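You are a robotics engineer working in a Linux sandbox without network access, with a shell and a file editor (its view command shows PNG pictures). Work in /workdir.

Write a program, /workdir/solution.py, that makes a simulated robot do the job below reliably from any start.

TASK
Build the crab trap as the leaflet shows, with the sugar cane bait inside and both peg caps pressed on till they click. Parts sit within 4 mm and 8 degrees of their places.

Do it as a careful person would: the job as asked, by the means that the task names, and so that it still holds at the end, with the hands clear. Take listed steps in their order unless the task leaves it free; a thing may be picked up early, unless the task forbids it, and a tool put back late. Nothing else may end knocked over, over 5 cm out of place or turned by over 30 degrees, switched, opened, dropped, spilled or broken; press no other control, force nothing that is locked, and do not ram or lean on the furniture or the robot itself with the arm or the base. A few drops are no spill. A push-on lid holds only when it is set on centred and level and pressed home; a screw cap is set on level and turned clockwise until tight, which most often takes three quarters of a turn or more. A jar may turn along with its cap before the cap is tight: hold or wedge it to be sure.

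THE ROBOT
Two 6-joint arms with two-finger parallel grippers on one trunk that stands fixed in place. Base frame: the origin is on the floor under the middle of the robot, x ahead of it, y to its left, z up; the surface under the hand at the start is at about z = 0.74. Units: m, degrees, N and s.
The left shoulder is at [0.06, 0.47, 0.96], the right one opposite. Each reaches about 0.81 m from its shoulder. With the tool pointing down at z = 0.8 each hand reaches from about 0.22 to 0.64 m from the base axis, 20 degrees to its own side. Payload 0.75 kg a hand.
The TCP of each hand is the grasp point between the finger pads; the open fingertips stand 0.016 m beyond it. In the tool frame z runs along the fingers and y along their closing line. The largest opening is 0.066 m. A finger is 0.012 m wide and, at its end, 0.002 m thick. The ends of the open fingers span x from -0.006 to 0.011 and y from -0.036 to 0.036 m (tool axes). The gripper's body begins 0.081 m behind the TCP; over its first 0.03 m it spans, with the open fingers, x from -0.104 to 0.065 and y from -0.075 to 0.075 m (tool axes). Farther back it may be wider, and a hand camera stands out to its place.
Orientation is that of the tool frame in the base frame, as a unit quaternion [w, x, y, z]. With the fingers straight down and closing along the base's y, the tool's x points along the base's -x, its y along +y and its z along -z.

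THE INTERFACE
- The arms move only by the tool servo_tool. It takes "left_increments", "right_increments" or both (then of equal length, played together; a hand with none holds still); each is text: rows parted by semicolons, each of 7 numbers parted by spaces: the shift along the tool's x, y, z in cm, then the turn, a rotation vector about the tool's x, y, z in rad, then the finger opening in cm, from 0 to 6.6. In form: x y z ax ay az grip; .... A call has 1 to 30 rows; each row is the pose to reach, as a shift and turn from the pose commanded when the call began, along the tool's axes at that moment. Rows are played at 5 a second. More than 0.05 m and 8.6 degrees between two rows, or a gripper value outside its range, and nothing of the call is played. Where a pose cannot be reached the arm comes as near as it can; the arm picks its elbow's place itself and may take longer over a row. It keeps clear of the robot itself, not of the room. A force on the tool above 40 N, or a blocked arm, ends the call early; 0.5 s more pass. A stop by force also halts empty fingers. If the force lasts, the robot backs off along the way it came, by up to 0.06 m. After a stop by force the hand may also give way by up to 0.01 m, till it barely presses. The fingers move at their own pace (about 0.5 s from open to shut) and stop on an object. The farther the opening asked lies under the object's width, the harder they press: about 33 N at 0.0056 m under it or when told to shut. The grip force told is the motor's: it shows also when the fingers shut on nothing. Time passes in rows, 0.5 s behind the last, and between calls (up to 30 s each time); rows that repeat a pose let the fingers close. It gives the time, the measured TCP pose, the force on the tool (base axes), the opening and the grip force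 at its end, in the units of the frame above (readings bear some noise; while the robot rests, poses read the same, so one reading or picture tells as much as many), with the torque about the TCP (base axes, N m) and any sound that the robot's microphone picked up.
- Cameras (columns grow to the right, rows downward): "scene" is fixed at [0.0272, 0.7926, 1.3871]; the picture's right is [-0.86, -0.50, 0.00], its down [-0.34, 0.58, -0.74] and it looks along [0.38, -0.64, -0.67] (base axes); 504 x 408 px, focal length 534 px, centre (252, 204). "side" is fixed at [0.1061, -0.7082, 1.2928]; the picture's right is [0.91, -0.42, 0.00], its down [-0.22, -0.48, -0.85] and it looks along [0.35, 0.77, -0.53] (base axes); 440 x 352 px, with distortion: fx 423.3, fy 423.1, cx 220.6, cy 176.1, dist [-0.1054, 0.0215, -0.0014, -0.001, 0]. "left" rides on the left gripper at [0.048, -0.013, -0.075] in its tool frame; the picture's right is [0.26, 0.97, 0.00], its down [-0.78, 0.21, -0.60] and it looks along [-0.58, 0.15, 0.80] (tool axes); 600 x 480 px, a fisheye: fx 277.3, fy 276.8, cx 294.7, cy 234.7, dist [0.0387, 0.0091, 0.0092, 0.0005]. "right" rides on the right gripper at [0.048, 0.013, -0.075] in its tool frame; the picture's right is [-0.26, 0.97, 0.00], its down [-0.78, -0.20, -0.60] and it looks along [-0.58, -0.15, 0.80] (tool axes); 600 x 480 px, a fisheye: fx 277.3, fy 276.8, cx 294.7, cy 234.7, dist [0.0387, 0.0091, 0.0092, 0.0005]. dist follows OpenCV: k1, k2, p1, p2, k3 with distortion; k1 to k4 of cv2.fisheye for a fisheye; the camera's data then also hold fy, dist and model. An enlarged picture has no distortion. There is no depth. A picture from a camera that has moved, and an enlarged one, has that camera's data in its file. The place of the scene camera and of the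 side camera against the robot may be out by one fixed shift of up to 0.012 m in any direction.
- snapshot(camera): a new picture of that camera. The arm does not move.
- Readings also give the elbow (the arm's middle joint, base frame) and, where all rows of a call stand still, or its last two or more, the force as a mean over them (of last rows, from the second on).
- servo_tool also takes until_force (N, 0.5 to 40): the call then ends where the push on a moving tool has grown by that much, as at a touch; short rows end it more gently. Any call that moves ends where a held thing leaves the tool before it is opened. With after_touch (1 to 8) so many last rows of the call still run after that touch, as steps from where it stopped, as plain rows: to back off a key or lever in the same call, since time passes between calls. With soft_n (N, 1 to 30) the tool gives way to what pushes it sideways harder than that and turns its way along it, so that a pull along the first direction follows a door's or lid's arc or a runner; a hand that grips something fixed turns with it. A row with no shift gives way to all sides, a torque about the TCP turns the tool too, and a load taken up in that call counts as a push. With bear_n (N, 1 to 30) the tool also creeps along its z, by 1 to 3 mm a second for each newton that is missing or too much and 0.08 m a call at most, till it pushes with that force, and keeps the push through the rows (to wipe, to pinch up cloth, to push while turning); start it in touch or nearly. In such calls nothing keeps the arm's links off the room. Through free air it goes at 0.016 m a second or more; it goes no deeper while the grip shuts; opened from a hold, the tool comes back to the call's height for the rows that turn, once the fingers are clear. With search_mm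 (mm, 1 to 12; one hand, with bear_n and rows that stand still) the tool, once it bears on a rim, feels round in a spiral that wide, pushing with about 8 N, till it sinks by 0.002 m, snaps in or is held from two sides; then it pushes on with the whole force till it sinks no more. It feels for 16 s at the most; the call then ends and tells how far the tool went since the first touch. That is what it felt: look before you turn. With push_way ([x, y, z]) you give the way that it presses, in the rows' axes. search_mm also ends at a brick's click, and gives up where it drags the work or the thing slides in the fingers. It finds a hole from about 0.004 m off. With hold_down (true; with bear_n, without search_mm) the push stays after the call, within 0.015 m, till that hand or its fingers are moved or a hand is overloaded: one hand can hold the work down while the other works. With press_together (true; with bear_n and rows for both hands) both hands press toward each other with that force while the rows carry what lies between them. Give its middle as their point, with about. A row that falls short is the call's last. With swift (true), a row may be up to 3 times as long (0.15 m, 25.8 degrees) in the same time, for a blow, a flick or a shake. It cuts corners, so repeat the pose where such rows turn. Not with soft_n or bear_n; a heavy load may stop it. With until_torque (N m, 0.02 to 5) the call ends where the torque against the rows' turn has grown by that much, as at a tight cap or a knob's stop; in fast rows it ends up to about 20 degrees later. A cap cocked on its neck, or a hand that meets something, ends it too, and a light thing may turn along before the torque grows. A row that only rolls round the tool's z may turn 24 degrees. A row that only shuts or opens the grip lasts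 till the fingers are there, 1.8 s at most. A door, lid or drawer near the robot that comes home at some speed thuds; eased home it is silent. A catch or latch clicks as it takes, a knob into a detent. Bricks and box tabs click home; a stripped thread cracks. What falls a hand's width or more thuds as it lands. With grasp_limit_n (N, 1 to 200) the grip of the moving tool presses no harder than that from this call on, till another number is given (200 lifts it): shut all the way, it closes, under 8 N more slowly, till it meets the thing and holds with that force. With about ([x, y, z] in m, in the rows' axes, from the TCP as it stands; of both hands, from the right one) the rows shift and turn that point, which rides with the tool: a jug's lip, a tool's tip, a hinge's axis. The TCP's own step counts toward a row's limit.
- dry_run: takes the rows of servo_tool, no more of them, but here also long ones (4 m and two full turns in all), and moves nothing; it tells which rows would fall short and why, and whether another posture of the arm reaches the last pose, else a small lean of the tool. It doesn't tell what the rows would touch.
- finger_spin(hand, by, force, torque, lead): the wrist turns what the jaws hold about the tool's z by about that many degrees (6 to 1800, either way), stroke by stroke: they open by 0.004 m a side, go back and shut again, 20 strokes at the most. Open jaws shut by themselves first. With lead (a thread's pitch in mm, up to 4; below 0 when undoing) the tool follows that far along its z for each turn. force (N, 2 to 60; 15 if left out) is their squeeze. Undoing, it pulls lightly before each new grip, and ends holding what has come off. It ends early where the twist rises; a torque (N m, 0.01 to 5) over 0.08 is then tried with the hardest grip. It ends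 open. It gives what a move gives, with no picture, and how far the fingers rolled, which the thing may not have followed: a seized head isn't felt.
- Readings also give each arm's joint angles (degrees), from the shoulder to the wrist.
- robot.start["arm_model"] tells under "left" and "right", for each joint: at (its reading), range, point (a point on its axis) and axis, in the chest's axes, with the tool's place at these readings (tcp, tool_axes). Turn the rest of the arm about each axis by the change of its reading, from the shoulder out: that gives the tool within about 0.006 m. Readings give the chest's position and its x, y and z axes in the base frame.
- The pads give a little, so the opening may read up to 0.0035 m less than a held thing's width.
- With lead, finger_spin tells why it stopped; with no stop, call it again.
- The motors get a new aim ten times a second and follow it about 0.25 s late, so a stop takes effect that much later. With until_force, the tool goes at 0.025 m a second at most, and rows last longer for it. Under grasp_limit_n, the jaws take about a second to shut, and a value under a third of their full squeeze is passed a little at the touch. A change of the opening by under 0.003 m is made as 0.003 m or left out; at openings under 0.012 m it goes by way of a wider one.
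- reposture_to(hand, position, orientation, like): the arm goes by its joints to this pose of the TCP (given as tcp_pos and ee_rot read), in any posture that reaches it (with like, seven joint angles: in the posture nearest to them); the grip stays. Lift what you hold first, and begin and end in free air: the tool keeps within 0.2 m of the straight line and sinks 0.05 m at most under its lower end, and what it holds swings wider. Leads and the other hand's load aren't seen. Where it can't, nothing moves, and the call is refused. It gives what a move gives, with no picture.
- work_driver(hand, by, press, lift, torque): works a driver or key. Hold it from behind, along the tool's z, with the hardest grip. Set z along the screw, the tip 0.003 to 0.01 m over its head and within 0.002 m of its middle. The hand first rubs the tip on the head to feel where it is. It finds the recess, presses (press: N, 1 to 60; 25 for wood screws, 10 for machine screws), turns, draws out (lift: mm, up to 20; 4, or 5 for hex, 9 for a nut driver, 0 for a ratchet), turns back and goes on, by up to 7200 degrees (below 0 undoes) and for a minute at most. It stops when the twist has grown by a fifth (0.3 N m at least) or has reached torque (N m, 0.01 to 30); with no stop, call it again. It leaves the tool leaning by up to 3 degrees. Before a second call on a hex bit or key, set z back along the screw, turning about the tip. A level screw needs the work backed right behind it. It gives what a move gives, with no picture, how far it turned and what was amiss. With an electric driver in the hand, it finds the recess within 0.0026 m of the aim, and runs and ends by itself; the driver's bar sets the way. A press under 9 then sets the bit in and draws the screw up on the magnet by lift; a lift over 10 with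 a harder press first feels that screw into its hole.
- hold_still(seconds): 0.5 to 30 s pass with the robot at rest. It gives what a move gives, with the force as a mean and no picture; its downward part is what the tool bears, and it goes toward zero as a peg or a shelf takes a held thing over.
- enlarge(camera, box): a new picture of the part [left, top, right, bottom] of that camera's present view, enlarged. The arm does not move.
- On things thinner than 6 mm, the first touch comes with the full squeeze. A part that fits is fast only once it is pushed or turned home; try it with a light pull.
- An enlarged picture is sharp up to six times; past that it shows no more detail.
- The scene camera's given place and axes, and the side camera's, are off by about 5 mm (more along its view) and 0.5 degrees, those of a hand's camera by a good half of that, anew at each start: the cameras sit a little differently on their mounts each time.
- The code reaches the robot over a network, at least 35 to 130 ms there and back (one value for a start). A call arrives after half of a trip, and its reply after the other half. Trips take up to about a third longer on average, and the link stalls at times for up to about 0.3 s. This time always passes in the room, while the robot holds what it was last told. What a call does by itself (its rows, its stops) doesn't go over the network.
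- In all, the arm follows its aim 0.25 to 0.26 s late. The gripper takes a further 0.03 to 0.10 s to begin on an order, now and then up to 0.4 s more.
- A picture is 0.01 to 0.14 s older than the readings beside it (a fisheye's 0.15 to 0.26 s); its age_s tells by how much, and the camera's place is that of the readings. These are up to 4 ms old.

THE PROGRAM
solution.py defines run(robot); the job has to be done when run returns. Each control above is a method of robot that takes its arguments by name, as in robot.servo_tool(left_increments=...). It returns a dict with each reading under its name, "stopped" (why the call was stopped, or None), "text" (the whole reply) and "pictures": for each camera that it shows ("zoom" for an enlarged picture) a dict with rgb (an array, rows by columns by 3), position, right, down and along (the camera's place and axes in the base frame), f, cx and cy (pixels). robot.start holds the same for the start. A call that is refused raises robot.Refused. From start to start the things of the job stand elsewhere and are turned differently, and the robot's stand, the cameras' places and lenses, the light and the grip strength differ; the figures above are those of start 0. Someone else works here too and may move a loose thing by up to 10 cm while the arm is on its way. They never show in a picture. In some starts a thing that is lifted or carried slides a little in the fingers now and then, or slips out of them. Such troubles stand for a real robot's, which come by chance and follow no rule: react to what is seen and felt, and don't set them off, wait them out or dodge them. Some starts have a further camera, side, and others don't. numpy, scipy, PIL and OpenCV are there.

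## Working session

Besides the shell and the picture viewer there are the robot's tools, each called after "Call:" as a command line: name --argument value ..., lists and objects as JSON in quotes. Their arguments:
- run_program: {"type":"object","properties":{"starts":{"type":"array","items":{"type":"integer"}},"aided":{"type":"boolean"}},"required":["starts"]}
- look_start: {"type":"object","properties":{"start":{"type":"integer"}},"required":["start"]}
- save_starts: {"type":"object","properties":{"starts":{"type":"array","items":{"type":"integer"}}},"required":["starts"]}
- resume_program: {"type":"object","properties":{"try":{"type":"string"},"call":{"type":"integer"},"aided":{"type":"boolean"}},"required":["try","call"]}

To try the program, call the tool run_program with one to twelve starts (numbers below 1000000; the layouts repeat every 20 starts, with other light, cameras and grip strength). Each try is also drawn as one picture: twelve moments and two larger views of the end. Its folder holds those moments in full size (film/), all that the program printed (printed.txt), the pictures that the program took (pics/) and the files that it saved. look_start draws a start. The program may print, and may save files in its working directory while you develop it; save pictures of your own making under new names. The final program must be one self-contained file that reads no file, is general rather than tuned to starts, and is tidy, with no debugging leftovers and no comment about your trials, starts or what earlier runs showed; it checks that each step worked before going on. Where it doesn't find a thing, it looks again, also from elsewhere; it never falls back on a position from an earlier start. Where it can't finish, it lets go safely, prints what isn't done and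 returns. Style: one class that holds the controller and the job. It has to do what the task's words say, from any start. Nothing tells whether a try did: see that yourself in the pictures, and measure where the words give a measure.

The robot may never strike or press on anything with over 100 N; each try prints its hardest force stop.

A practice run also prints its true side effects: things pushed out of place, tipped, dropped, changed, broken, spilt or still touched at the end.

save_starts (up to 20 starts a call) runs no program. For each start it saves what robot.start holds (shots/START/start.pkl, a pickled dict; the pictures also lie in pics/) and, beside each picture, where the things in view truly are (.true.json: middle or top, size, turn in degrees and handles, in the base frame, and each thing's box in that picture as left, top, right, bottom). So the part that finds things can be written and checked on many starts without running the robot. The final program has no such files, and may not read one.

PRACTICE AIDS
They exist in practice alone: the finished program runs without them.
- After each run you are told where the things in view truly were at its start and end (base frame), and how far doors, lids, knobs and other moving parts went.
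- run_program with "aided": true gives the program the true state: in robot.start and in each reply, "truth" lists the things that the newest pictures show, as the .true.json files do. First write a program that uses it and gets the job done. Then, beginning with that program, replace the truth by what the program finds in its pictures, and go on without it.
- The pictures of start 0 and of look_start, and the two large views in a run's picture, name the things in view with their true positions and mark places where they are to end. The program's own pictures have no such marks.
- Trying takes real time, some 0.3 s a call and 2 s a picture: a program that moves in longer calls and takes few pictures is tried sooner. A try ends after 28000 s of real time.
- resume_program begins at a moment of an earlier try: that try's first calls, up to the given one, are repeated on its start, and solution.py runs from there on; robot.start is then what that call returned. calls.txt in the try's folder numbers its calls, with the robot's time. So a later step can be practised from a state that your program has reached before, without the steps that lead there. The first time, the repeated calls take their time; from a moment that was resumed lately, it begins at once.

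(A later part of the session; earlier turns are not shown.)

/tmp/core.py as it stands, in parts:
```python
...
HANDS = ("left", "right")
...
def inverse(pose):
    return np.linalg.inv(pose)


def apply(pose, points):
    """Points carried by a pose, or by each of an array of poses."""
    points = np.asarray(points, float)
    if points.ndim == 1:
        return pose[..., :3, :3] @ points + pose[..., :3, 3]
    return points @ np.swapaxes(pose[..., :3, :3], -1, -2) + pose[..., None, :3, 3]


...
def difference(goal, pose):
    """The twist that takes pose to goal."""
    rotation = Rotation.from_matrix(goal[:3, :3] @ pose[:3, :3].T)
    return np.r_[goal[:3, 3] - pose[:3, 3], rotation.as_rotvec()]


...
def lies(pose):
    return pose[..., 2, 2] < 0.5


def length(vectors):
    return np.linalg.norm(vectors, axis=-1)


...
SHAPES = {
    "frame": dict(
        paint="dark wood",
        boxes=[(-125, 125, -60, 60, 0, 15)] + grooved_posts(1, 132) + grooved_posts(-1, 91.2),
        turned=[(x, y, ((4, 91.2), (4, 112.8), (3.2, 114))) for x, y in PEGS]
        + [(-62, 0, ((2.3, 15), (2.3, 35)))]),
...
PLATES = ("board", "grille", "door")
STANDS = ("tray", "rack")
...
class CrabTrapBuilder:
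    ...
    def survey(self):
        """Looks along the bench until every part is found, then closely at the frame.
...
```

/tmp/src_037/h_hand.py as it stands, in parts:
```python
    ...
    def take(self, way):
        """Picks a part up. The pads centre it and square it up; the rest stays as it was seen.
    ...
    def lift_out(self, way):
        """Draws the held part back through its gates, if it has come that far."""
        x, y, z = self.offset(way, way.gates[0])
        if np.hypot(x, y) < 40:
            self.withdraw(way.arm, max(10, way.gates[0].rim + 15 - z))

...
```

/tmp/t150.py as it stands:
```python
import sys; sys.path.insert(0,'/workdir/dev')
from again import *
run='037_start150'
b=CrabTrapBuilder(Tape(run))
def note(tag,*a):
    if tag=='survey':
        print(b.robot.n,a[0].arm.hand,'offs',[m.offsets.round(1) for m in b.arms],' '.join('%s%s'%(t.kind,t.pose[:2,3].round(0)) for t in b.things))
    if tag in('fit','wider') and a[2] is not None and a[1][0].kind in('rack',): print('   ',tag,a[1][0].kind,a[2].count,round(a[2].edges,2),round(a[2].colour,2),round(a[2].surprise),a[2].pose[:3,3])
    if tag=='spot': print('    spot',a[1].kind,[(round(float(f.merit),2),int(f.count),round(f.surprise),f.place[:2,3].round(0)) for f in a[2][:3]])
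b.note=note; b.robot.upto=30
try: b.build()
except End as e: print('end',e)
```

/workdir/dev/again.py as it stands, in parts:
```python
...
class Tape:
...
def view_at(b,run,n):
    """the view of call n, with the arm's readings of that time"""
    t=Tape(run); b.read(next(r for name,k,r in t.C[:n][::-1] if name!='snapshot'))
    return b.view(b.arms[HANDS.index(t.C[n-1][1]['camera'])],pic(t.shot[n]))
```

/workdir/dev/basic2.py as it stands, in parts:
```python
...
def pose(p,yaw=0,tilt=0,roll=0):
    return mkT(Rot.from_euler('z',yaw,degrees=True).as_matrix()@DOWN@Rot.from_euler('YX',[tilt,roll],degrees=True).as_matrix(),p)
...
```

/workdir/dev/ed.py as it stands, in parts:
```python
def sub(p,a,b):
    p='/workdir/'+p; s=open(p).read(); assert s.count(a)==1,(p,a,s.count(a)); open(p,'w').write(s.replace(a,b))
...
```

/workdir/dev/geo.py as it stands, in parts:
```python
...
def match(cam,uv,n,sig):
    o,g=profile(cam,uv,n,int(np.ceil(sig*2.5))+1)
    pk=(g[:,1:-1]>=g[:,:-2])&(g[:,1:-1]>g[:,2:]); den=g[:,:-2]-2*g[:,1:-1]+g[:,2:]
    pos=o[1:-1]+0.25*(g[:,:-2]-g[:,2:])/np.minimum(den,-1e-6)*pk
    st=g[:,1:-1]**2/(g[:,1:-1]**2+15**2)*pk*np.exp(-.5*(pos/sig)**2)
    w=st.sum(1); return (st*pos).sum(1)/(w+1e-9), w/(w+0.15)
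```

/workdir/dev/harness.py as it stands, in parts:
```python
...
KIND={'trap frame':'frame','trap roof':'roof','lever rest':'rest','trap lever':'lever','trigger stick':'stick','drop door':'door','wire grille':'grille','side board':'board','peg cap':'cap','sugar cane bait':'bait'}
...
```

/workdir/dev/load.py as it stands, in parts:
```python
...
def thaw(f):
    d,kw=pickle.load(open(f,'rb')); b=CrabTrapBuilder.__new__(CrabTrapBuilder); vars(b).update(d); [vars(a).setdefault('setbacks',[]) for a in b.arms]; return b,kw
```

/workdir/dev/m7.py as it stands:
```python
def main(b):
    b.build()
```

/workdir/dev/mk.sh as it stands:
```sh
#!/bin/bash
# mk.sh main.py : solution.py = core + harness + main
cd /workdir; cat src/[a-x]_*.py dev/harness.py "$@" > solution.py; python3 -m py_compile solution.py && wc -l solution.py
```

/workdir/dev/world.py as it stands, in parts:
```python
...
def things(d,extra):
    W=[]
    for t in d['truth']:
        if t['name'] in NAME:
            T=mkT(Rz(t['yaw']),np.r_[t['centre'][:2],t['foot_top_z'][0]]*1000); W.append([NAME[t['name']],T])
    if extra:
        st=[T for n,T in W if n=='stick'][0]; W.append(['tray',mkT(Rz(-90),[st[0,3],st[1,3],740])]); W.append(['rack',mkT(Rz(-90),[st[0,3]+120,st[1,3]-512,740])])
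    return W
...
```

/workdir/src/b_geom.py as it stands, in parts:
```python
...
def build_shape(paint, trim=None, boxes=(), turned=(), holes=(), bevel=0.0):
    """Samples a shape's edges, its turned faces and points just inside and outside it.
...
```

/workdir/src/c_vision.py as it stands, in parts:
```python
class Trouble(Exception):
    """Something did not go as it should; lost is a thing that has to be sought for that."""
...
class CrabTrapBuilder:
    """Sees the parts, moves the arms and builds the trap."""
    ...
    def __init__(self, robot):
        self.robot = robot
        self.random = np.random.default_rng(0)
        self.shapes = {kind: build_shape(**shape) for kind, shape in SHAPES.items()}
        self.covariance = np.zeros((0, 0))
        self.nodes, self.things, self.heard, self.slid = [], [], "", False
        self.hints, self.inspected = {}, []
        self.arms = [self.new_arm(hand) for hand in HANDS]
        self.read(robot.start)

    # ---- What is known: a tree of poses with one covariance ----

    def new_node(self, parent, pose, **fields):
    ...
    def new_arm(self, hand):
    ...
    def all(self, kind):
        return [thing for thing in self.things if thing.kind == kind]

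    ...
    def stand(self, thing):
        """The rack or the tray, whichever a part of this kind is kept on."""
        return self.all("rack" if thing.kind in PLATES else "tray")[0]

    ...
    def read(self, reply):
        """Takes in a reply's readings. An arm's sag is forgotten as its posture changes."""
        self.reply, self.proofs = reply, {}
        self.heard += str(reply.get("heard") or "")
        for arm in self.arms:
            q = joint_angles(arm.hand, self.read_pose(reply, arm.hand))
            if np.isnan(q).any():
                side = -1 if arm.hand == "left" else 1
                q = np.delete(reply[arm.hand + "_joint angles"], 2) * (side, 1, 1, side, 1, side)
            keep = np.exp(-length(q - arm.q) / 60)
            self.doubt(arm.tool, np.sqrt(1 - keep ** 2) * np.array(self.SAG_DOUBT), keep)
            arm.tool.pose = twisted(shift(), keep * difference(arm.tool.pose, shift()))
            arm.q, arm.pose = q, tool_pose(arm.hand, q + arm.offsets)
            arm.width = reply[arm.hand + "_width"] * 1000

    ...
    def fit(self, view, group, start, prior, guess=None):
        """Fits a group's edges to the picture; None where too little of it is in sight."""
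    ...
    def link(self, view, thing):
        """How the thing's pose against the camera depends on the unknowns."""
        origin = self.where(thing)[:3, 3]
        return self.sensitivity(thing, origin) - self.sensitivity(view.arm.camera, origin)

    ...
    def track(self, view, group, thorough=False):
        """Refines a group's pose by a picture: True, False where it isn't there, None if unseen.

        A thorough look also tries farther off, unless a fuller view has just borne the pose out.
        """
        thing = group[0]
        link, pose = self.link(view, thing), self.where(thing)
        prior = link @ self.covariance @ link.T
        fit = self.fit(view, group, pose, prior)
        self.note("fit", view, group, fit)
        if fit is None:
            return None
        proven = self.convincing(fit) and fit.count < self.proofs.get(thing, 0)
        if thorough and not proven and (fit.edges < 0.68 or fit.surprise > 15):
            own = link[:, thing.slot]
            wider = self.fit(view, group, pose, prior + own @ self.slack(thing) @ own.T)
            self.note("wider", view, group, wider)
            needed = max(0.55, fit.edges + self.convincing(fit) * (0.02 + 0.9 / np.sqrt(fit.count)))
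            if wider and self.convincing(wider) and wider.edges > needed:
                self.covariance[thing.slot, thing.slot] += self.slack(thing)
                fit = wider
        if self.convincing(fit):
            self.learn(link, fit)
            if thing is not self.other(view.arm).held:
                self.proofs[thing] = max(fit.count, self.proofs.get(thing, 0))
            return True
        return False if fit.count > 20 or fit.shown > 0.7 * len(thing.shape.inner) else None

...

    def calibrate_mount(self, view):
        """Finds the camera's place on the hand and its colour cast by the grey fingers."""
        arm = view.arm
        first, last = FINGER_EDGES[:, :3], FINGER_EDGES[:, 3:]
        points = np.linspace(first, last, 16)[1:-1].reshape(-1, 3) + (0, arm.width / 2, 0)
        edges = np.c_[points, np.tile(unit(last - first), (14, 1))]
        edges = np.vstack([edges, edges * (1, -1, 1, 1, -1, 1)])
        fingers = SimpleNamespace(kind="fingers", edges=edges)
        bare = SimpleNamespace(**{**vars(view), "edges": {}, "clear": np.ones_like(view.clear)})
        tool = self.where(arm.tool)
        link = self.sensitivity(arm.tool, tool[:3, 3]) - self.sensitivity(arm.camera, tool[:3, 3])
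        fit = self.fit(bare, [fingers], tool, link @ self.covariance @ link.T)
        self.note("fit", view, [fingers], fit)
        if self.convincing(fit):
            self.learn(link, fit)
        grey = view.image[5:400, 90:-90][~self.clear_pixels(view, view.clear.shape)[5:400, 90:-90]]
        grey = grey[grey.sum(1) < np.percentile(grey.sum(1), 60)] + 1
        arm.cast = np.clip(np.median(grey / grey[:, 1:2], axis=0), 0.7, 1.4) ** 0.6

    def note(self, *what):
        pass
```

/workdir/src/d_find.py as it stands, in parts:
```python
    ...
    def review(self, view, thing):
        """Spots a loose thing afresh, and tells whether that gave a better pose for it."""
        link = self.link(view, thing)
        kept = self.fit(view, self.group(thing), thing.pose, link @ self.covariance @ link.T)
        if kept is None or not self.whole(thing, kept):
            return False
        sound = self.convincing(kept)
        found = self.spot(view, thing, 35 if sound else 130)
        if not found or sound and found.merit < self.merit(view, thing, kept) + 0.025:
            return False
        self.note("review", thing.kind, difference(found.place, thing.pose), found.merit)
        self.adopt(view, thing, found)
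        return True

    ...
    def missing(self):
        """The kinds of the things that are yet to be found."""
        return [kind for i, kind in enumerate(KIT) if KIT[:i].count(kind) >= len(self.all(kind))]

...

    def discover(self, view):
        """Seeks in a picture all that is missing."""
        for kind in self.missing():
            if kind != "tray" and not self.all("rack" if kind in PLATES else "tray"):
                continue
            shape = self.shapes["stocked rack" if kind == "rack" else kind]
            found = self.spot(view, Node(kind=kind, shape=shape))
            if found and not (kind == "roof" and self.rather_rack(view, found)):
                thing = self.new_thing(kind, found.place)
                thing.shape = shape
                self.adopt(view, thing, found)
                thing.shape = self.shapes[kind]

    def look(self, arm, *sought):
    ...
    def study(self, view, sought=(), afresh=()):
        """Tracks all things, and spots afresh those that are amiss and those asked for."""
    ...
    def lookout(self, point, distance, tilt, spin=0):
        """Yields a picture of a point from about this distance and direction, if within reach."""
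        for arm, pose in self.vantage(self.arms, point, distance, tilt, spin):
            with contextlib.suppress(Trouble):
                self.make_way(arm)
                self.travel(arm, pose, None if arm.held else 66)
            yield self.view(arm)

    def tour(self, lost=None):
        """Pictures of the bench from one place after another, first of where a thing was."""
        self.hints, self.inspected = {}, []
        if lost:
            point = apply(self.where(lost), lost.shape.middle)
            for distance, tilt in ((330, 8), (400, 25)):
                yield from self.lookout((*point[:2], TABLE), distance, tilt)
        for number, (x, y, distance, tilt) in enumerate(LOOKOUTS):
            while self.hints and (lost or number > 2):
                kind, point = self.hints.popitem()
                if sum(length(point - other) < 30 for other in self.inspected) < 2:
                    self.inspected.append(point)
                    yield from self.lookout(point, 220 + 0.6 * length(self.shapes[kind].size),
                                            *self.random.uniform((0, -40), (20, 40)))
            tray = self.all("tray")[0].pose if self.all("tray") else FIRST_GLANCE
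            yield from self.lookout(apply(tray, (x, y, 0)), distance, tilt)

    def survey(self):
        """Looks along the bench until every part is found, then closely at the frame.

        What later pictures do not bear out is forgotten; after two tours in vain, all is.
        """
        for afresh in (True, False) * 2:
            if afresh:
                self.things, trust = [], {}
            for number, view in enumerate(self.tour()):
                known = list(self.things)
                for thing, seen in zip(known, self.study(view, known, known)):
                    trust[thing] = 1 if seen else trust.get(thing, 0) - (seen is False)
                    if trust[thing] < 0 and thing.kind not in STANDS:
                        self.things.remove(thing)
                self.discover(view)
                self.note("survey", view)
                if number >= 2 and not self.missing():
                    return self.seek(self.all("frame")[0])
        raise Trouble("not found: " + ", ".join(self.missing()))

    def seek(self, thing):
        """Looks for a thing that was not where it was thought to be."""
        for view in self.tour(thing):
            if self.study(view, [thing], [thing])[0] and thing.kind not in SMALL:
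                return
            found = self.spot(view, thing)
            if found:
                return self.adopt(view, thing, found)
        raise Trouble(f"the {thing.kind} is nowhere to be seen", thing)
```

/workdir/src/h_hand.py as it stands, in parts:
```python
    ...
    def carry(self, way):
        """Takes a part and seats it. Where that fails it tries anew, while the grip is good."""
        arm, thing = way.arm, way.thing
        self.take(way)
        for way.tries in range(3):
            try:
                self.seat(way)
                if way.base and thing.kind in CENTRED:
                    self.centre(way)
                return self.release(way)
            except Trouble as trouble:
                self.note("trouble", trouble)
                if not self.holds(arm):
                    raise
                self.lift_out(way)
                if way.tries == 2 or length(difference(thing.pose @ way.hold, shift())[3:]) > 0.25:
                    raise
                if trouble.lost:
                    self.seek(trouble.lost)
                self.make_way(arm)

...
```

```bash
cd /workdir; cat src/g_frame.py src/y_run.py; cat dev/final.py
```

```text
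    # ---- Sliding the frame within reach ----

    def bench_gaps(self, things):
        """A map of how far each place is from these things and from the bench's limits."""
        free = (self.heights(things) == 0).astype(np.uint8)
        return cv2.distanceTransform(free, cv2.DIST_L2, 5) * MAP_CELL

    def outlook(self, steps, frames):
        """For each step, what it would cost with the frame at each of these poses."""
        built, used, filled, costs = self.built(), self.trap(), [], []
        for kind in steps:
            seat = next(seat for seat in self.free_seats(kind)
                        if not any(seat is other for other in filled))
            ways = sorted((way for thing in self.loose(kind) if thing not in used
                           for way in self.ways(thing, self.grips(thing), [seat], built, used)),
                          key=lambda way: way.cost)
            if ways:
                used.append(ways[0].thing)
                ways = [way for arm in self.arms
                        for way in self.varied(way for way in ways if way.arm is arm)]
                table = self.fitting_costs(ways, GATES[kind][0].rim + 28, frames)
                tools = frames @ np.array([way.tool for way in ways])[table.argmin(1)]
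                gaps = clearance(tools, BODY_BALLS, self.surroundings()) - ROBOT_GUARD
                costs.append(table.min(1) + np.minimum(self.crowding(gaps, 10.0), 8))
            else:
                costs.append(np.zeros(len(frames)))
            filled.append(seat)
            built.append((seat, self.shapes[kind].bounds))
        return np.array(costs)

    @staticmethod
    def varied(ways):
        """The cheapest of each group of ways that bring the wrist to about the same place."""
        groups = {}
        for way in ways:
            wrist = np.round(apply(way.tool, (0, 0, -WRIST_TO_TCP)) / 25)
            groups.setdefault((*wrist, round(heading(way.tool) / 60)), way)
        return list(groups.values())[:90]

    @staticmethod
    def frame_gap(poses, points):
        """How far points are from the frame's foot at each of these poses."""
        return length(np.maximum(abs(apply(inverse(poses), points)[..., :2]) - (125, 60), 0))

    def in_the_way(self, poses, thing, margin):
        """Whether the frame at each of these poses comes that near to a small part."""
        middle = apply(thing.pose, thing.shape.middle)
        radius = abs(thing.pose[:2, :3] * thing.shape.size).max() / 2
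        return self.frame_gap(poses, middle) < radius + margin

    def frame_moves(self):
        """A grid of poses round the frame's, the room at each, and the best routes there.

        Once it has its roof, the frame is heavy and has to be led by its tall end, like a cart.
        """
        frame, heavy = self.all("frame")[0], not self.loose("roof")
        steps = np.arange(-18, 19) * 12.0
        x, y, spin = np.meshgrid(steps, steps, np.arange(45) * 8.0, indexing="ij")
        poses = turn("z", heading(frame.pose) + spin.ravel())
        poses[:, :3, 3] = frame.pose[:3, 3] + np.c_[x.ravel(), y.ravel(), np.zeros(x.size)]
        index = np.arange(x.size).reshape(x.shape)
        start = index[18, 18, 0]
        loose = [thing for thing in self.things if thing is not frame and not thing.fitted]
        gaps = self.bench_gaps(thing for thing in loose if thing.kind not in SMALL)
        rim = np.unique(box_edges((-125, 125, -60, 60, 0, 0), 12.0)[0], axis=0)
        room = np.concatenate([self.on_map(gaps, apply(some, rim)).min(1)
                               for some in np.array_split(poses, 30)])
        free = room >= min(9, room[start])
        toll = 1 + 6 * np.exp(-room / 12) + 10 * sum(
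            self.in_the_way(poses, thing, 20) for thing in loose if thing.kind in SMALL)
        links = []
        for step in itertools.product((-1, 0, 1), repeat=3):
            pairs = np.array([index.ravel(), np.roll(index, step, (0, 1, 2)).ravel()])
            near = length(poses[pairs[0], :3, 3] - poses[pairs[1], :3, 3]) < 20
            pairs = pairs[:, near & free[pairs].all(0)]
            twist = heavy * self.leverage(*poses[pairs], SEATS["door"][0])
            links.append(np.c_[pairs.T, toll[pairs].mean(0) * length(step) * (1 + 3 * twist ** 2)])
        first, second, weight = np.vstack(links).T
        graph = csr_matrix((weight, (first.astype(int), second.astype(int))), (x.size,) * 2)
        effort, before = dijkstra(graph, indices=start, return_predecessors=True)
        goals = np.isfinite(effort) & (room > 14) & (np.indices(x.shape).sum(0).ravel() % 3 == 0)
        return poses, np.union1d(np.flatnonzero(goals), [start]), effort, before

    def frame_route(self, steps):
        """The route to the place for the frame that best suits the steps that are left."""
        frame = self.all("frame")[0]
        poses, goals, effort, before = self.frame_moves()
        costs = self.outlook(steps, poses[goals])
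        total = np.minimum(costs[0], 60) + np.minimum(costs[1:], 22).sum(0)
        total += 0.12 * effort[goals] + 3 * (effort[goals] > 0)
        for goal in goals[np.argsort(total)[:40]]:
            route = [goal]
            while before[route[0]] >= 0:
                route.insert(0, before[route[0]])
            frame.pose = poses[goal]
            way = self.best_way(steps[0])
            frame.pose = poses[route[0]]
            if way and (len(route) == 1 or self.best_drag(poses[route])):
                return poses[route]
        raise Trouble("there is no place for the frame within reach", self.loose(steps[0])[0])

    def best_drag(self, route):
        """The arm and grip that take the frame farthest along a route, and how many poses far."""
        frame = self.all("frame")[0]
        grips, obstacles, best = self.grips(frame), self.obstacles(*self.trap()), (np.inf, None)
        for arm, costs in zip(self.arms, self.taking_costs(frame, grips)):
            for index in np.argsort(costs)[:min(60, np.isfinite(costs).sum())]:
                tools = route @ grips.taking[index]
                along = self.strain(arm, tools, 0, 28)
                along += self.crowding(self.room(arm, tools, hand_balls(42), obstacles), 8.0)
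                spin = joint_angles(arm.hand, tools)[:, 5]
                usable = np.isfinite(along) & (abs(np.diff(spin, prepend=spin[0])) < 90)
                count = np.argmin(np.r_[usable, False])
                if count > 1:
                    twist = self.leverage(route[:count - 1], route[1:count], grips.taking[index])
                    cost = (costs[index] + 0.3 * along[:count].max() + 8 * (count < len(route))
                            - 2 * count + 5 * twist.mean())
                    if cost < best[0]:
                        best = (cost, (arm, grips.taking[index], count))
        return best[1]

    @staticmethod
    def leverage(starts, ends, grip):
        """How hard the bench's friction twists a grip on each step, as an arm in 100 mm."""
        steps = inverse(starts) @ ends
        x, y, spin = steps[:, 0, 3], steps[:, 1, 3], 75 * steps[:, 1, 0]
        twist = (75 * spin - grip[0, 3] * y + grip[1, 3] * x) / (length(np.c_[x, y, spin]) + 1e-9)
        return abs(twist) / 100

    def drag(self, arm, grip, route):
        """Takes the frame by a post and slides it along a route, with a look at every stretch.

        It lets go early where the post twists in the fingers, and gives the poses that are left.
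        """
        frame = self.all("frame")[0]
        self.close_on(arm, frame, grip, GRIPS["frame"][0])
        first = hold = inverse(frame.pose) @ self.where(arm.tool)
        lag = 4.0
        try:
            while len(route) > 1:
                tools = np.r_[frame.pose[None], route[1:3]] @ hold
                route, goal = route[len(tools) - 1:], tools[-1, :3, 3].copy()
                ahead = unit(goal - tools[-2, :3, 3])
                tools[-1, :3, 3] += lag * ahead
                self.follow(arm, self.paced(arm, self.angles(arm, tools), 7.0), rest=1)
                lag = np.clip(lag + 0.7 * ahead @ (goal - self.where(arm.tool)[:3, 3]), 0, 14)
                self.attach(frame, None, level(self.where(arm.tool) @ inverse(hold), TABLE),
                            (2, 2, 0.05, 0.02, 0.02, 4), self.where(arm.tool)[:3, 3])
                seen = self.look(arm, frame)[0]
                hold = inverse(frame.pose) @ self.where(arm.tool)
                hold[2, 3] = first[2, 3]
                self.note("dragged", arm, route[0], hold, first)
                if seen is False or self.astray(frame.pose, route[0]) > 28:
                    break
                if abs(heading(hold @ inverse(first))) > 9:
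                    break
        finally:
            self.relax(arm)
            self.let_go(arm)
            self.doubt(frame, (2, 2, 0, 0, 0, 2))
            self.withdraw(arm, 50)
        self.confirm(arm, frame)
        return len(route)

    @staticmethod
    def astray(pose, goal):
        """How far the frame's farthest corner is from where it should be."""
        foot = corners((-125, 125, -60, 60, 0, 0))
        return length(apply(pose, foot) - apply(goal, foot)).max()

    def slide_frame(self, steps):
        """Slides the frame to where the next step, and as many as may be, can be done."""
        frame, route = self.all("frame")[0], None
        for _ in range(12):
            if route is None or len(route) == 1 or self.astray(frame.pose, route[0]) > 20:
                route = self.frame_route(steps)
                self.note("route", len(route), route[-1][:2, 3], heading(route[-1]))
                if len(route) == 1:
                    return
            route[0] = frame.pose
            for thing in self.things:
                small = thing.kind in SMALL and not thing.fitted
                if small and self.in_the_way(route[1:], thing, 12).any():
                    self.set_aside(thing, route=route)
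            choice = self.best_drag(route)
            if choice is None:
                route = None
                continue
            arm, grip, count = choice
            route = route[count - self.drag(arm, grip, route[:count]):]
            arrived = len(route) == 1 and self.astray(frame.pose, route[0]) < 14
            if arrived and self.best_way(steps[0]):
                return
        raise Trouble("the frame does not come within reach")


def run(robot):
    CrabTrapBuilder(robot).build()
"""Writes the clean solution.py: the sources without the development hooks."""
import glob,re,sys,ast
src=''.join(open(f).read() for f in sorted(glob.glob('/workdir/src/[a-y]_*.py')))
src=src.replace('''
    def note(self, *what):
        pass
''','')
src=re.sub(r'^ *self\.note\(.*\)\n','',src,flags=re.M)
src=re.sub(r'\n\n\n+(    # ----)',r'\n\n\1',src)
src=re.sub(r'\n+(class Trouble|def run\()',r'\n\n\n\1',src)
assert 'note' not in src
ast.parse(src)
out=sys.argv[1] if len(sys.argv)>1 else '/workdir/solution.py'
open(out,'w').write(src)
print(len(src.splitlines()),'lines; long:',[i+1 for i,l in enumerate(src.splitlines()) if len(l)>100])
```

```bash
cd /workdir; grep -l "left the tool\|slipped\|leaves\|no longer" runs/0[23]*/printed.txt | head -20; grep -h "^\[[0-9]*\] !" runs/0[23]*/printed.txt | sed 's/^\[[0-9]*\] //; s/[0-9.]\+/N/g' | cut -c1-110 | sort | uniq -c | sort -rn | head -20; for f in $(grep -l "thud" runs/0[23]*/printed.txt); do echo $f; grep "thud" $f | cut -c1-160; done
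```

```text
runs/022_start8/printed.txt
runs/024_start73/printed.txt
runs/028_start106/printed.txt
runs/028_start82/printed.txt
runs/028_start97/printed.txt
runs/032_start120/printed.txt
runs/033_start152/printed.txt
    133 ! servo_tool snap 
      4 ! servo_tool  stopped in row N (left hand): the held thing left the tool; the commanded pose is now the measur
      3 ! servo_tool  stopped in row N (right hand): the held thing left the tool; the commanded pose is now the measu
      1 ! servo_tool pop 
      1 ! servo_tool  stopped in row N (right hand): the force on the tool passed its limit at N N (the readings are f
      1 ! servo_tool  stopped in row N (left hand): the force on the tool passed its limit at N N (the readings are fr
```

```bash
cd /workdir; for f in $(grep -l "left the tool" runs/0[23]*/printed.txt); do echo "== $f"; n=$(grep -n "left the tool" $f | head -1 | cut -d: -f1); sed -n "$((n-4)),$((n+3))p" $f | cut -c1-170; done
```

```text
== runs/022_start8/printed.txt
[108] WAY board right 7 grip [1 0 67] [0.26 0 -0.97]
[111] LOOK r trap 70 0.67/1.0/2 frame 70 0.69/1.0/1 rack 542 0.77/0.8/58!! 
[113] LOOK r trap 41 0.66/1.0/0 frame 41 0.66/1.0/1 rack 419 0.73/0.9/63!! 
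[114] took [-0.9 0.7 -2.4 0.1 0 -0.2]
[115] ! servo_tool  stopped in row 7 (right hand): the held thing left the tool; the commanded pose is now the measured one
[115] TROUBLE the right arm was stopped: stopped in row 7 (right hand): the held thing left the tool; the commanded pose is now the measured one
[120] REVIEW board [-3.3 4.2 8 0 0 0] 1.00
[120] LOOK r <board 1.00/103 0.99/103> 
== runs/024_start73/printed.txt
[290] ! servo_tool snap 
[290]   press 36 bend [0.5 3.8 2.1 0.9 0.6 0] moved [-0.1 0.3 0.1 0.4 0.2 0] F [-2 0 30] [0.5 2.1 -3.5]
Stopped, because row 1 steps farther than a row can; nothing moved. Not fitted: cap, cap, door, rest, lever, stick.
[292] ! servo_tool  stopped in row 23 (left hand): the force on the tool passed its limit at 55 N (the readings are from after the stop); the commanded pose is now the me
[294] ! servo_tool  stopped in row 9 (left hand): the held thing left the tool; the commanded pose is now the measured one
CPU 61


== runs/028_start106/printed.txt
[72] WAY board right 1 grip [59 0 66] [0 0 -1]
[75] LOOK r trap 76 0.67/0.6/2 frame 75 0.67/0.6/1 
[77] LOOK r trap 58 0.74/1.0/2 frame 58 0.71/1.0/1 
[78] took [0.6 -0.1 -0.7 0 0 -0.2]
[79] ! servo_tool  stopped in row 6 (right hand): the held thing left the tool; the commanded pose is now the measured one
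[79] TROUBLE the right arm was stopped: stopped in row 6 (right hand): the held thing left the tool; the commanded pose is now the measured one
[84] REVIEW board [-3.4 4.6 8 0 0 0] 1.01
[84] LOOK r trap 153 0.77/1.0/1 frame 150 0.78/1.0/1 <board 1.01/104 1.01/104> 
== runs/028_start82/printed.txt
[171] WAY grille right 6 grip [4 -1 72] [-0.17 0.14 -0.98]
[174] LOOK r trap 246 0.64/0.5/3 frame 156 0.58/0.5/1 
[176] LOOK r trap 72 0.66/1.0/1 frame 31 0.36/1.0/1!! grille 90 0.62/1.0/3 (w 105 0.35/5) 
[177] took [0.9 4.9 -3.8 -1 0.1 0.1]
[180] ! servo_tool  stopped in row 5 (right hand): the held thing left the tool; the commanded pose is now the measured one
[180] TROUBLE the right arm was stopped: stopped in row 5 (right hand): the held thing left the tool; the commanded pose is now the measured one
[180] TROUBLE the right arm was stopped: stopped in row 5 (right hand): the held thing left the tool; the commanded pose is now the measured one
[185] REVIEW grille [-1.1 12.6 8 0 0 0.1] 0.82
== runs/028_start97/printed.txt
[352] ASIDE lever left [480.1 397.8] 31.01
[354] LOOK l <lever 0.99/196 0.99/196> 
[356] LOOK l  
[357] took [0.5 1.7 -0.1 -0.3 -0.2 -0.5]
[359] ! servo_tool  stopped in row 17 (left hand): the held thing left the tool; the commanded pose is now the measured one
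[359] TROUBLE the left arm was stopped: stopped in row 17 (left hand): the held thing left the tool; the commanded pose is now the measured one
[359] TROUBLE the left arm was stopped: stopped in row 17 (left hand): the held thing left the tool; the commanded pose is now the measured one
[364] LOOK l <lever 1.07/148 1.07/148> 
== runs/032_start120/printed.txt
[206] WAY roof left 2 grip [3 0 28] [0 0 -1]
[209] LOOK l trap 101 0.68/1.0/1 frame 78 0.66/1.0/0 tray 143 0.49/1.0/13!! <roof 0.99/394 0.99/393> 
[211] LOOK l trap 64 0.70/1.0/1 frame 51 0.69/1.0/1 
[213] took [-1 0.7 -1.1 0 -0.3 0.2]
[214] ! servo_tool  stopped in row 6 (left hand): the held thing left the tool; the commanded pose is now the measured one
[214] TROUBLE the left arm was stopped: stopped in row 6 (left hand): the held thing left the tool; the commanded pose is now the measured one
[219] LOOK l trap 54 0.71/1.0/1 frame 46 0.69/1.0/0 <roof 1.07/348 1.07/348> 
[219] WAY roof left 2 grip [-3 0 28] [0 0 -1]
== runs/033_start152/printed.txt
[228] WAY roof left 2 grip [3 0 28] [0 0 -1]
[231] LOOK l trap 127 0.67/1.0/7 frame 86 0.69/1.0/4 <roof 1.00/390 1.00/389> 
[233] LOOK l trap 66 0.67/1.0/1 frame 49 0.72/1.0/1 
[234] took [1.3 -0.4 -0.2 0.1 0.1 -0.2]
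[236] ! servo_tool  stopped in row 5 (left hand): the held thing left the tool; the commanded pose is now the measured one
[236] TROUBLE the left arm was stopped: stopped in row 5 (left hand): the held thing left the tool; the commanded pose is now the measured one
[236] TROUBLE the left arm was stopped: stopped in row 5 (left hand): the held thing left the tool; the commanded pose is now the measured one
[241] LOOK l trap 79 0.65/1.0/4 frame 66 0.61/1.0/3 <roof 1.07/345 1.07/345> 
```

```bash
cd /workdir; python3 - <<'EOF'
import glob,re,numpy as np
for f in sorted(glob.glob('runs/0[23]*/printed.txt')):
    if f<'runs/024' or '037_start150' in f: continue
    out=[]
    for l in open(f):
        m=re.match(r'\[(\d+)\] REVIEW (\w+) \[([^\]]*)\]',l)
        if m:
            v=np.array(m[3].split(),float)
            if np.hypot(*v[:2])>22: out.append('%s:%s(%.0f,%.0f)'%(m[1],m[2],*v[:2]))
    if out: print(f.split('/')[1],' '.join(out[:8]))
EOF
echo; echo stands refuted in surveys; python3 - <<'EOF'
import glob,re
for f in sorted(glob.glob('/workdir/runs/0[23]*/printed.txt')):
    if f<'/workdir/runs/028': continue
    L=open(f).read().split('\n'); idx=[i for i,l in enumerate(L) if 'SURVEY' in l]
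    if not idx: continue
    out=[l.split()[0]+m for l in L[:idx[-1]] for m in re.findall(r'((?:tray|rack) \d+ [\d./]+!!)',l)]
    if out: print(f.split('/')[3],len(idx),out[:7])
EOF
```

```text
024_start64 145:board(5,24)
024_start69 23:frame(3,-58)
024_start71 17:bait(-5,-59)
027_start83 197:roof(-10,-64)
027_start96 217:cap(-23,-91)
028_start82 15:board(5,56) 25:frame(-30,4) 92:board(2,-55)
028_start95 248:door(-2,90) 255:door(0,-63)
028_start97 31:frame(56,6)
028_start98 236:door(-3,118) 324:door(2,-118)
032_start108 293:roof(-7,-64)
032_start125 22:frame(-46,40)
032_start126 22:frame(17,47) 47:board(0,-68)
032_start129 19:bait(3,60)
033_start126 27:frame(-57,-13)
033_start135 395:roof(-3,-90)
033_start152 7:bait(-10,24)
034_start150 8:bait(-25,17)
036_start141 60:bait(14,-86)
036_start161 109:bait(6,-36)
037_start146 336:cap(12,81)
037_start166 79:board(-1,-69)

stands refuted in surveys
028_start88 5 ['[7]rack 324 0.49/0.7/3!!']
028_start93 4 ['[13]rack 11 0.42/1.0/0!!']
031_start110 11 ['[22]tray 116 0.48/0.9/2!!']
031_start113 28 ['[37]tray 156 0.47/1.0/1!!', '[39]tray 201 0.42/0.9/3!!', '[69]tray 155 0.45/1.0/1!!', '[71]tray 200 0.44/0.9/3!!']
032_start113 49 ['[33]tray 155 0.48/1.0/5!!', '[35]tray 200 0.42/0.9/1!!', '[63]tray 155 0.46/0.9/2!!', '[65]tray 201 0.39/0.9/1!!']
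032_start129 4 ['[13]tray 67 0.32/1.0/10!!']
034_start147 4 ['[12]tray 142 0.40/0.7/11!!']
037_start150 32 ['[22]rack 781 0.50/0.5/15!!', '[24]rack 585 0.41/0.4/14!!', '[26]rack 262 0.43/0.4/5!!', '[26]tray 109 0.38/0.5/9!!', '[34]rack 543 0.32/0.4/7!!', '[36]rack 393 0.46/0.6/8!!', '[38]rack 240 0.47/0.2/4!!']
```

```bash
cd /workdir; python3 - <<'EOF'
import sys; sys.path.insert(0,'dev')
from ed import sub
sub('src/c_vision.py','''        self.robot = robot
        self.random = np.random.default_rng(0)
        self.shapes = {kind: build_shape(**shape) for kind, shape in SHAPES.items()}
        self.covariance = np.zeros((0, 0))
        self.nodes, self.things, self.heard, self.slid = [], [], "", False
        self.hints, self.inspected = {}, []
        self.arms = [self.new_arm(hand) for hand in HANDS]
        self.read(robot.start)

    # ---- What is known: a tree of poses with one covariance ----
''','''        self.robot, self.reply = robot, robot.start
        self.random = np.random.default_rng(0)
        self.shapes = {kind: build_shape(**shape) for kind, shape in SHAPES.items()}
        self.heard, self.slid, self.hints, self.inspected = "", False, {}, []
        self.begin()

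    # ---- What is known: a tree of poses with one covariance ----

    def begin(self):
        """Knows nothing but the latest readings and how the cameras sit on the hands."""
        start, latest = self.robot.start, self.reply
        self.covariance, self.nodes, self.things, self.jumps = np.zeros((0, 0)), [], [], 0
        self.arms = [self.new_arm(hand) for hand in HANDS]
        self.read(start)
        for arm in self.arms:
            self.calibrate_mount(self.view(arm, start["pictures"][arm.hand]))
        self.read(latest)
''')
sub('src/h_hand.py','''            for arm in self.arms:
                self.calibrate_mount(self.view(arm, self.robot.start["pictures"][arm.hand]))
''','')
sub('src/c_vision.py','''    @staticmethod
    def racked(thing):
        return thing.kind in PLATES and not thing.parent and not lies(thing.pose)
''','''    def racked(self, thing):
        """Whether a thing is a plate that stands in the rack."""
        return (thing.kind in PLATES and not thing.parent
                and (abs(inverse(self.stand(thing).pose) @ thing.pose)[:2, 3] < (130, 85)).all())
''')
sub('src/c_vision.py','''            needed = max(0.55, fit.edges + self.convincing(fit) * (0.02 + 0.9 / np.sqrt(fit.count)))
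            if wider and self.convincing(wider) and wider.edges > needed:
''','''            if wider and self.outdoes(thing, wider, fit):
''')
sub('src/c_vision.py','''    @staticmethod
    def convincing(fit):
''','''    def outdoes(self, thing, wider, fit):
        """Whether a fit farther off is clearly the better, and not by hiding faint edges."""
        sunk = thing.fitted and wider.pose[2, 3] < (thing.parent.pose @ thing.seat)[2, 3] - 3
        if sunk or not self.convincing(wider) or wider.edges < 0.55:
            return False
        return not self.convincing(fit) or (
            wider.edges > fit.edges + 0.02 + 0.9 / np.sqrt(fit.count)
            and wider.count > 0.7 * fit.count)

    @staticmethod
    def convincing(fit):
''')
sub('src/d_find.py','''        self.note("review", thing.kind, difference(found.place, thing.pose), found.merit)
''','''        self.note("review", thing.kind, difference(found.place, thing.pose), found.merit)
        self.jumps += length(apply(found.place - thing.pose, thing.shape.middle)) > 30
''')
sub('src/d_find.py','''    def discover(self, view):
        """Seeks in a picture all that is missing."""
        for kind in self.missing():
            if kind != "tray" and not self.all("rack" if kind in PLATES else "tray"):
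                continue
''','''    def stock_rack(self, stocked):
        for rack in self.all("rack"):
            rack.shape = self.shapes["stocked rack" if stocked else "rack"]

    def can_seek(self, view, kind):
        """Whether the tray is known, and for a plate the rack well enough to tell its slots."""
        if kind not in PLATES:
            return kind == "tray" or bool(self.all("tray"))
        links = [self.link(view, rack)[:2] for rack in self.all("rack")]
        return any(np.trace(link @ self.covariance @ link.T) < 6 ** 2 for link in links)

    def discover(self, view):
        """Seeks in a picture all that is missing. Boards not yet found count as the rack's."""
        for kind in self.missing():
            self.stock_rack(False)
            if not self.can_seek(view, kind):
                continue
''')
sub('src/d_find.py','''                thing.shape = self.shapes[kind]
''','''        self.stock_rack(not self.all("board"))
''')
sub('src/d_find.py','''    def tour(self, lost=None):
''','''    def tour(self, lost=None, sway=25):
''')
sub('src/d_find.py','''            yield from self.lookout(apply(tray, (x, y, 0)), distance, tilt)
''','''            spin = self.random.uniform(-sway, sway)
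            yield from self.lookout(apply(tray, (x, y, 0)), distance, tilt, spin)
''')
s=open('src/d_find.py').read()
a=s.index('        What later pictures do not bear out'); b=s.index('    def seek(self')
s=s[:a]+'''        What later pictures do not bear out is forgotten. All is, after two tours in vain or
        when things seem to keep jumping, as they do once a picture has been misread.
        """
        for attempt in range(3):
            if attempt:
                self.begin()
            trust, views = {}, itertools.chain(self.tour(sway=15 * attempt), self.tour())
            for number, view in enumerate(views):
                known = list(self.things)
                for thing, seen in zip(known, self.study(view, known, known)):
                    trust[thing] = 1 if seen else trust.get(thing, 0) - (seen is False)
                    if trust[thing] < 0 and thing.kind not in STANDS:
                        self.things.remove(thing)
                self.discover(view)
                self.note("survey", view)
                if self.jumps > 2 and attempt < 2:
                    break
                if number >= 2 and not self.missing():
                    return self.seek(self.all("frame")[0])
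        raise Trouble("the bench shows no " + ", ".join(self.missing()))

'''+s[b:]
open('src/d_find.py','w').write(s)
sub('src/h_hand.py','''        self.take(way)
        for way.tries''','''        self.take(way)
        if way.base:
            self.lift_out(way)
        for way.tries''')
for f in ('dev/t_spot.py','dev/t_rival.py'):
    s=open(f).read(); s=''.join(l for l in s.splitlines(True) if 'calibrate_mount' not in l); open(f,'w').write(s)
EOF
sed -i "s/\[vars(a).setdefault('setbacks',\[\]) for a in b.arms\]/vars(b).setdefault('jumps',0)/" dev/load.py
python3 /tmp/t150.py 2>&1 | cut -c1-260 | tail -32; grep -n "lies(" src/* | wc -l
```

```text
    spot tray [(0.78, 207, 17, array([258., 164.]))]
    spot frame [(0.82, 202, 1, array([354., -82.])), (0.81, 203, 3, array([356., -83.])), (0.79, 203, 3, array([355., -82.]))]
    spot roof [(0.93, 237, 18, array([435., 193.])), (0.93, 237, 5, array([435., 193.])), (0.93, 237, 4, array([435., 193.]))]
    spot rack [(0.6, 269, 2, array([376., 198.]))]
    spot lever [(1.02, 120, 0, array([337., 226.])), (1.02, 120, 0, array([337., 226.])), (1.02, 120, 0, array([337., 226.]))]
    spot stick [(1.02, 30, 0, array([278., 183.])), (1.02, 30, 0, array([278., 183.]))]
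    spot bait [(1.01, 21, 0, array([454.,  47.])), (1.01, 21, 0, array([454.,  46.])), (1.0, 21, 0, array([454.,  46.]))]
    spot cap [(1.07, 16, 0, array([340.,  27.])), (1.07, 16, 0, array([340.,  27.])), (1.07, 16, 0, array([340.,  27.]))]
    spot cap [(0.74, 17, 1, array([188., 531.])), (0.73, 17, 1, array([188., 531.])), (0.69, 17, 1, array([188., 529.]))]
5 left offs [array([-0. , -0.2, -0.3,  3.1,  0. ,  1.2]), array([0., 0., 0., 0., 0., 0.])] tray[279. 184.] frame[358. -79.] roof[442. 197.] lever[338. 226.] stick[279. 183.] bait[455.  47.] cap[340.  27.]
end diverged at 7
8
```

```bash
cd /workdir; cat > dev/t_survey.py <<'EOF'
"""t_survey.py [RUN FROM TO] : feeds recorded survey views to the survey, open loop."""
import os; os.environ['OMP_NUM_THREADS']=os.environ['OPENBLAS_NUM_THREADS']='1'
from again import *
from multiprocessing import Pool
cv2.setNumThreads(1)
def one(job,verbose=False):
    run,first,last=job; d='/workdir/runs/'+run; t=Tape(run); b=CrabTrapBuilder(t)
    if last is None: last=int(sorted(glob.glob(d+'/step_*.pkl'))[0][-8:-4])
    shots=[n for n in sorted(t.shot) if first<=n<=last]; log=[]
    def views():
        for n in shots: log.append(n); yield view_at(b,run,n)
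    it=views(); b.tour=lambda *a,**k: it; b.seek=lambda th: None
    begin=b.begin
    def again(): log.append('BEGIN'); begin()
    b.begin=again
    if verbose: b.note=lambda tag,*a: print(log[-1],a[0].arm.hand,b.jumps,[m.offsets.round(1) for m in b.arms],' '.join('%s%s'%(x.kind,x.pose[:2,3].round(0)) for x in b.things)) if tag=='survey' else None
    T={}
    for x in [t.start.get('truth') or []]+[c[2].get('truth') or [] for c in t.C[:last]]:
        for u in x:
            if u['name'] in KIND: T[u['name'],tuple(np.round(u['centre'],2))]=u
    class Stop(Exception): pass
    def stop(): 
        if next(it,None) is None and len(log)>=len(shots): raise Stop()
    b.begin=lambda: (_ for _ in ()).throw(Stop()) if log[-1]==shots[-1] else again()
    try: b.survey()
    except Stop: pass
    err={}
    for x in b.things:
        c=apply(x.pose,x.shape.middle); L=[np.array(u['centre'])*1000-c for u in T.values() if KIND[u['name']]==x.kind]
        if L: err[x.kind]=min(L,key=length)
    mean=np.median(list(err.values()),0) if err else 0
    return run,[x for x in log if x=='BEGIN'],'%d/%d'%(len(log),len(shots)),b.missing(),np.round(mean),{k:np.round(e-mean).tolist() for k,e in err.items() if length(e-mean)>14}
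if __name__=='__main__':
    if len(sys.argv)>1: print(*one((sys.argv[1],int(sys.argv[2]),int(sys.argv[3])),True))
    else:
        out={}
        for d in sorted(glob.glob('/workdir/runs/0[3-9]*_start*')):
            r=d.split('/')[-1]
            if r>='031' and glob.glob(d+'/step_*.pkl') and os.path.exists(d+'/start.pkl'): out[r.split('start')[1]]=r
        with Pool(2) as p:
            for r in p.imap(one,[(r,0,None) for r in out.values()]): print(*r,flush=True)
EOF
cd dev; python3 t_survey.py 037_start150 17 60 | cut -c1-400
```

```text
17 left 0 [array([-0. , -0.4, -0.5,  3.7,  0.4, -1. ]), array([0., 0., 0., 0., 0., 0.])] tray[285. 185.] roof[448. 203.] lever[342. 229.] stick[285. 183.] bait[467.  53.]
19 left 0 [array([ 0.6,  0.4, -1. ,  3.4,  0.6, -1.2]), array([0., 0., 0., 0., 0., 0.])] tray[290. 186.] roof[453. 207.] lever[347. 231.] stick[290. 186.] bait[474.  57.] frame[381. -77.] rack[ 423. -335.] board[ 361. -334.] rest[263.  92.] cap[359.  31.] cap[219. 306.]
22 right 0 [array([-0.5,  0.4, -1. ,  3.3,  0.6, -1.1]), array([ 0.2,  0.6, -0.8, -1.8,  0. , -1.5])] tray[284. 181.] roof[447. 199.] lever[341. 225.] stick[284. 181.] bait[465.  48.] frame[369. -83.] rack[ 405. -342.] board[ 343. -338.] rest[255.  88.] cap[350.  25.] cap[216. 303.] board[ 405. -337.] door[ 467. -395.] grille[ 467. -279.]
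037_start150 [] 3/18 [] [-5. -2. -0.] {}
```

```bash
cd /workdir/dev; timeout 570 python3 t_survey.py | cut -c1-200
```

```text
031_start102 [] 3/4 [] [-2. -1. -0.] {}
031_start103 [] 3/4 [] [ 1.  6. -0.] {}
032_start108 [] 9/10 [] [-10.  -1.  -0.] {}
031_start110 [] 11/12 [] [ 4. -2. -0.] {}
031_start111 [] 3/5 [] [-1.  0. -0.] {}
032_start120 [] 3/4 [] [ 3.  5. -0.] {}
032_start121 [] 3/4 [] [-1. -3. -0.] {}
032_start124 [] 4/5 [] [-10.   0.  -0.] {}
032_start125 [] 4/4 ['cap'] [ 2. -1. -0.] {}
033_start126 [] 3/4 [] [ 3. -3. -0.] {}
032_start127 [] 3/4 [] [ 0. -2. -0.] {}
032_start129 [] 4/5 [] [-5. -0. -0.] {}
032_start132 [] 3/4 [] [-1.  1. -0.] {}
032_start134 [] 3/4 [] [-2.  7. -0.] {}
033_start135 [] 4/5 [] [-4.  1. -0.] {}
033_start113 [] 5/7 [] [-2. -1. -0.] {}
033_start136 [] 3/4 [] [-1. -1. -0.] {}
033_start137 [] 3/4 [] [ 2. -3. -0.] {}
033_start138 [] 3/4 [] [-8.  2. -0.] {}
033_start139 [] 8/9 [] [ 1.  4. -0.] {}
036_start141 [] 3/4 [] [-2. -2. -0.] {}
033_start143 [] 6/7 [] [ 0. 10. -0.] {}
033_start144 [] 4/5 [] [-9. -1. -0.] {}
037_start148 [] 5/6 [] [-9.  2. -0.] {}
033_start152 [] 3/4 [] [-3.  1. -0.] {}
037_start146 [] 3/4 [] [ 2. -2. -0.] {}
037_start147 [] 5/6 [] [-1. -2.  0.] {}
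037_start149 [] 3/4 [] [-6.  2. -0.] {}
037_start151 [] 3/4 [] [-2. -1. -0.] {}
037_start155 [] 4/5 [] [-6.  3. -0.] {}
036_start161 [] 3/4 [] [-2. -2. -0.] {}
037_start166 [] 3/4 [] [ 2. -3. -0.] {}
037_start168 [] 5/6 [] [-9.  3. -0.] {}
037_start175 [] 5/6 [] [-3.  5. -0.] {}
037_start150 [] 7/33 [] [-2. -2. -0.] {}
037_start153 [] 7/7 ['cap'] [-1. -2. -0.] {}
037_start154 [] 3/4 [] [-3.  7. -0.] {}
```

```bash
cd /workdir; bash dev/mk.sh dev/m7.py; rm -rf /tmp/src_038; cp -r src /tmp/src_038; python3 - <<'EOF'
import sys; sys.path.insert(0,'/workdir/dev')
from again import *
import os; os.chdir('/tmp')
ns={}; exec(compile(open('/workdir/solution.py').read(),'solution.py','exec'),ns)
t=Tape('037_start154',20); ns['run'](t)
EOF
```

```text
2513 solution.py
[5] LOOK l fingers 224 0.77/1.0/3 fingers 224 0.75/1.0/2 
[5] LOOK l <tray 0.77/244 0.77/249> <frame 0.87/344 0.86/343> <roof 0.96/219 0.96/220> <rack 0.66/266 0.66/268> <lever 0.98/108 0.98/108> <stick 0.98/35 0.98/35> <rest 0.97/33 0.97/33> <bait 1.01/23 1.01/23> <cap 1.06/16 1.06/16> <cap 0.91/13L 0.68/11> 
[5] SURVEY missing ['rack', 'board', 'board', 'door', 'grille', 'cap']
[7] REVIEW bait [0.1 0.5 0 0 0 0] 0.98
[7] LOOK l frame 409 0.68/0.8/9 <frame 0.86/406 0.85/410> <roof 0.95/203 0.95/203> <lever 1.04/100 1.04/100> <stick 0.93/38 0.93/38> <bait 0.98/22 0.96/23> 
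[7] LOOK l <rack 0.87/185 0.87/182> <board 0.83/49 0.78/51> <cap 1.06/16 1.06/16> 
[7] SURVEY missing ['board', 'door', 'grille']
[10] LOOK r frame 299 0.69/1.0/6 rack 589 0.61/0.6/20 (w 587 0.61/1) <frame 0.83/300 0.83/300> <board 0.97/82 0.97/82> 
[10] LOOK r <board 0.99/81 0.99/81> <door 0.98/82 0.98/82> <grille 0.85/81 0.85/81> 
[10] SURVEY missing []
[10] FOUND frame [-4 10 0] 1 tilt 0/0 | roof [-9 7 0] 1 tilt 0/0 | board [1 11 -1] 1 tilt 0/0 | board [0 11 -1] 1 tilt 0/0 | door [1 13 0] 1 tilt 0/0 | grille [0 12 -1] 1 tilt 0/0
[12] LOOK r frame 504 0.73/0.9/9 <frame 0.89/516 0.89/516> 
[12] WAY bait left 1 grip [3 0 38] [0 0 -1]
[15] LOOK l frame 409 0.75/0.6/2 <bait 0.98/51 0.98/51> 
[15] HOLE 761.78735 760.8596
[17] LOOK l frame 237 0.76/0.8/2 
[17] HOLE 762.6594 759.5028
[18] took [-0.4 0.1 1.1 -0.2 0.2 -1.5]
Traceback (most recent call last):
  File "solution.py", line 2508, in run
    try: main(b)
         ~~~~^^^
  File "solution.py", line 2513, in main
    b.build()
    ~~~~~~~^^
  File "solution.py", line 2392, in build
    self.do_step()
    ~~~~~~~~~~~~^^
  File "solution.py", line 2368, in do_step
    self.fit_part(self.prepare(steps))
    ~~~~~~~~~~~~~^^^^^^^^^^^^^^^^^^^^^
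  File "solution.py", line 2308, in fit_part
    self.carry(way)
    ~~~~~~~~~~^^^^^
  File "solution.py", line 2239, in carry
    self.seat(way)
    ~~~~~~~~~^^^^^
  File "solution.py", line 2202, in seat
    self.thread(way)
    ~~~~~~~~~~~^^^^^
  File "solution.py", line 2135, in thread
    self.call_helper(way)
    ~~~~~~~~~~~~~~~~^^^^^
  File "solution.py", line 2091, in call_helper
    self.travel(helper, pose, 66)
    ~~~~~~~~~~~^^^^^^^^^^^^^^^^^^
  File "solution.py", line 1556, in travel
    self.follow(arm, np.vstack(legs), opening, rest)
    ~~~~~~~~~~~^^^^^^^^^^^^^^^^^^^^^^^^^^^^^^^^^^^^^
  File "solution.py", line 1414, in follow
    if stopped := self.send(arm, commands + commands[-1:] * rest, opening):
                  ~~~~~~~~~^^^^^^^^^^^^^^^^^^^^^^^^^^^^^^^^^^^^^^^^^^^^^^^
  File "solution.py", line 1395, in send
    reply = self.robot.servo_tool(**{arm.hand + "_increments": text}, **options)
  File "solution.py", line 2417, in call
    s.n+=1; out=getattr(s.r,name)(**kw)
                ~~~~~~~~~~~~~~~~~^^^^^^
  File "/workdir/dev/again.py", line 16, in call
    if s.n>=min(s.upto,len(s.C)): raise End()
                                  ^^^^^^^^^^^
again.End
CPU 15
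```

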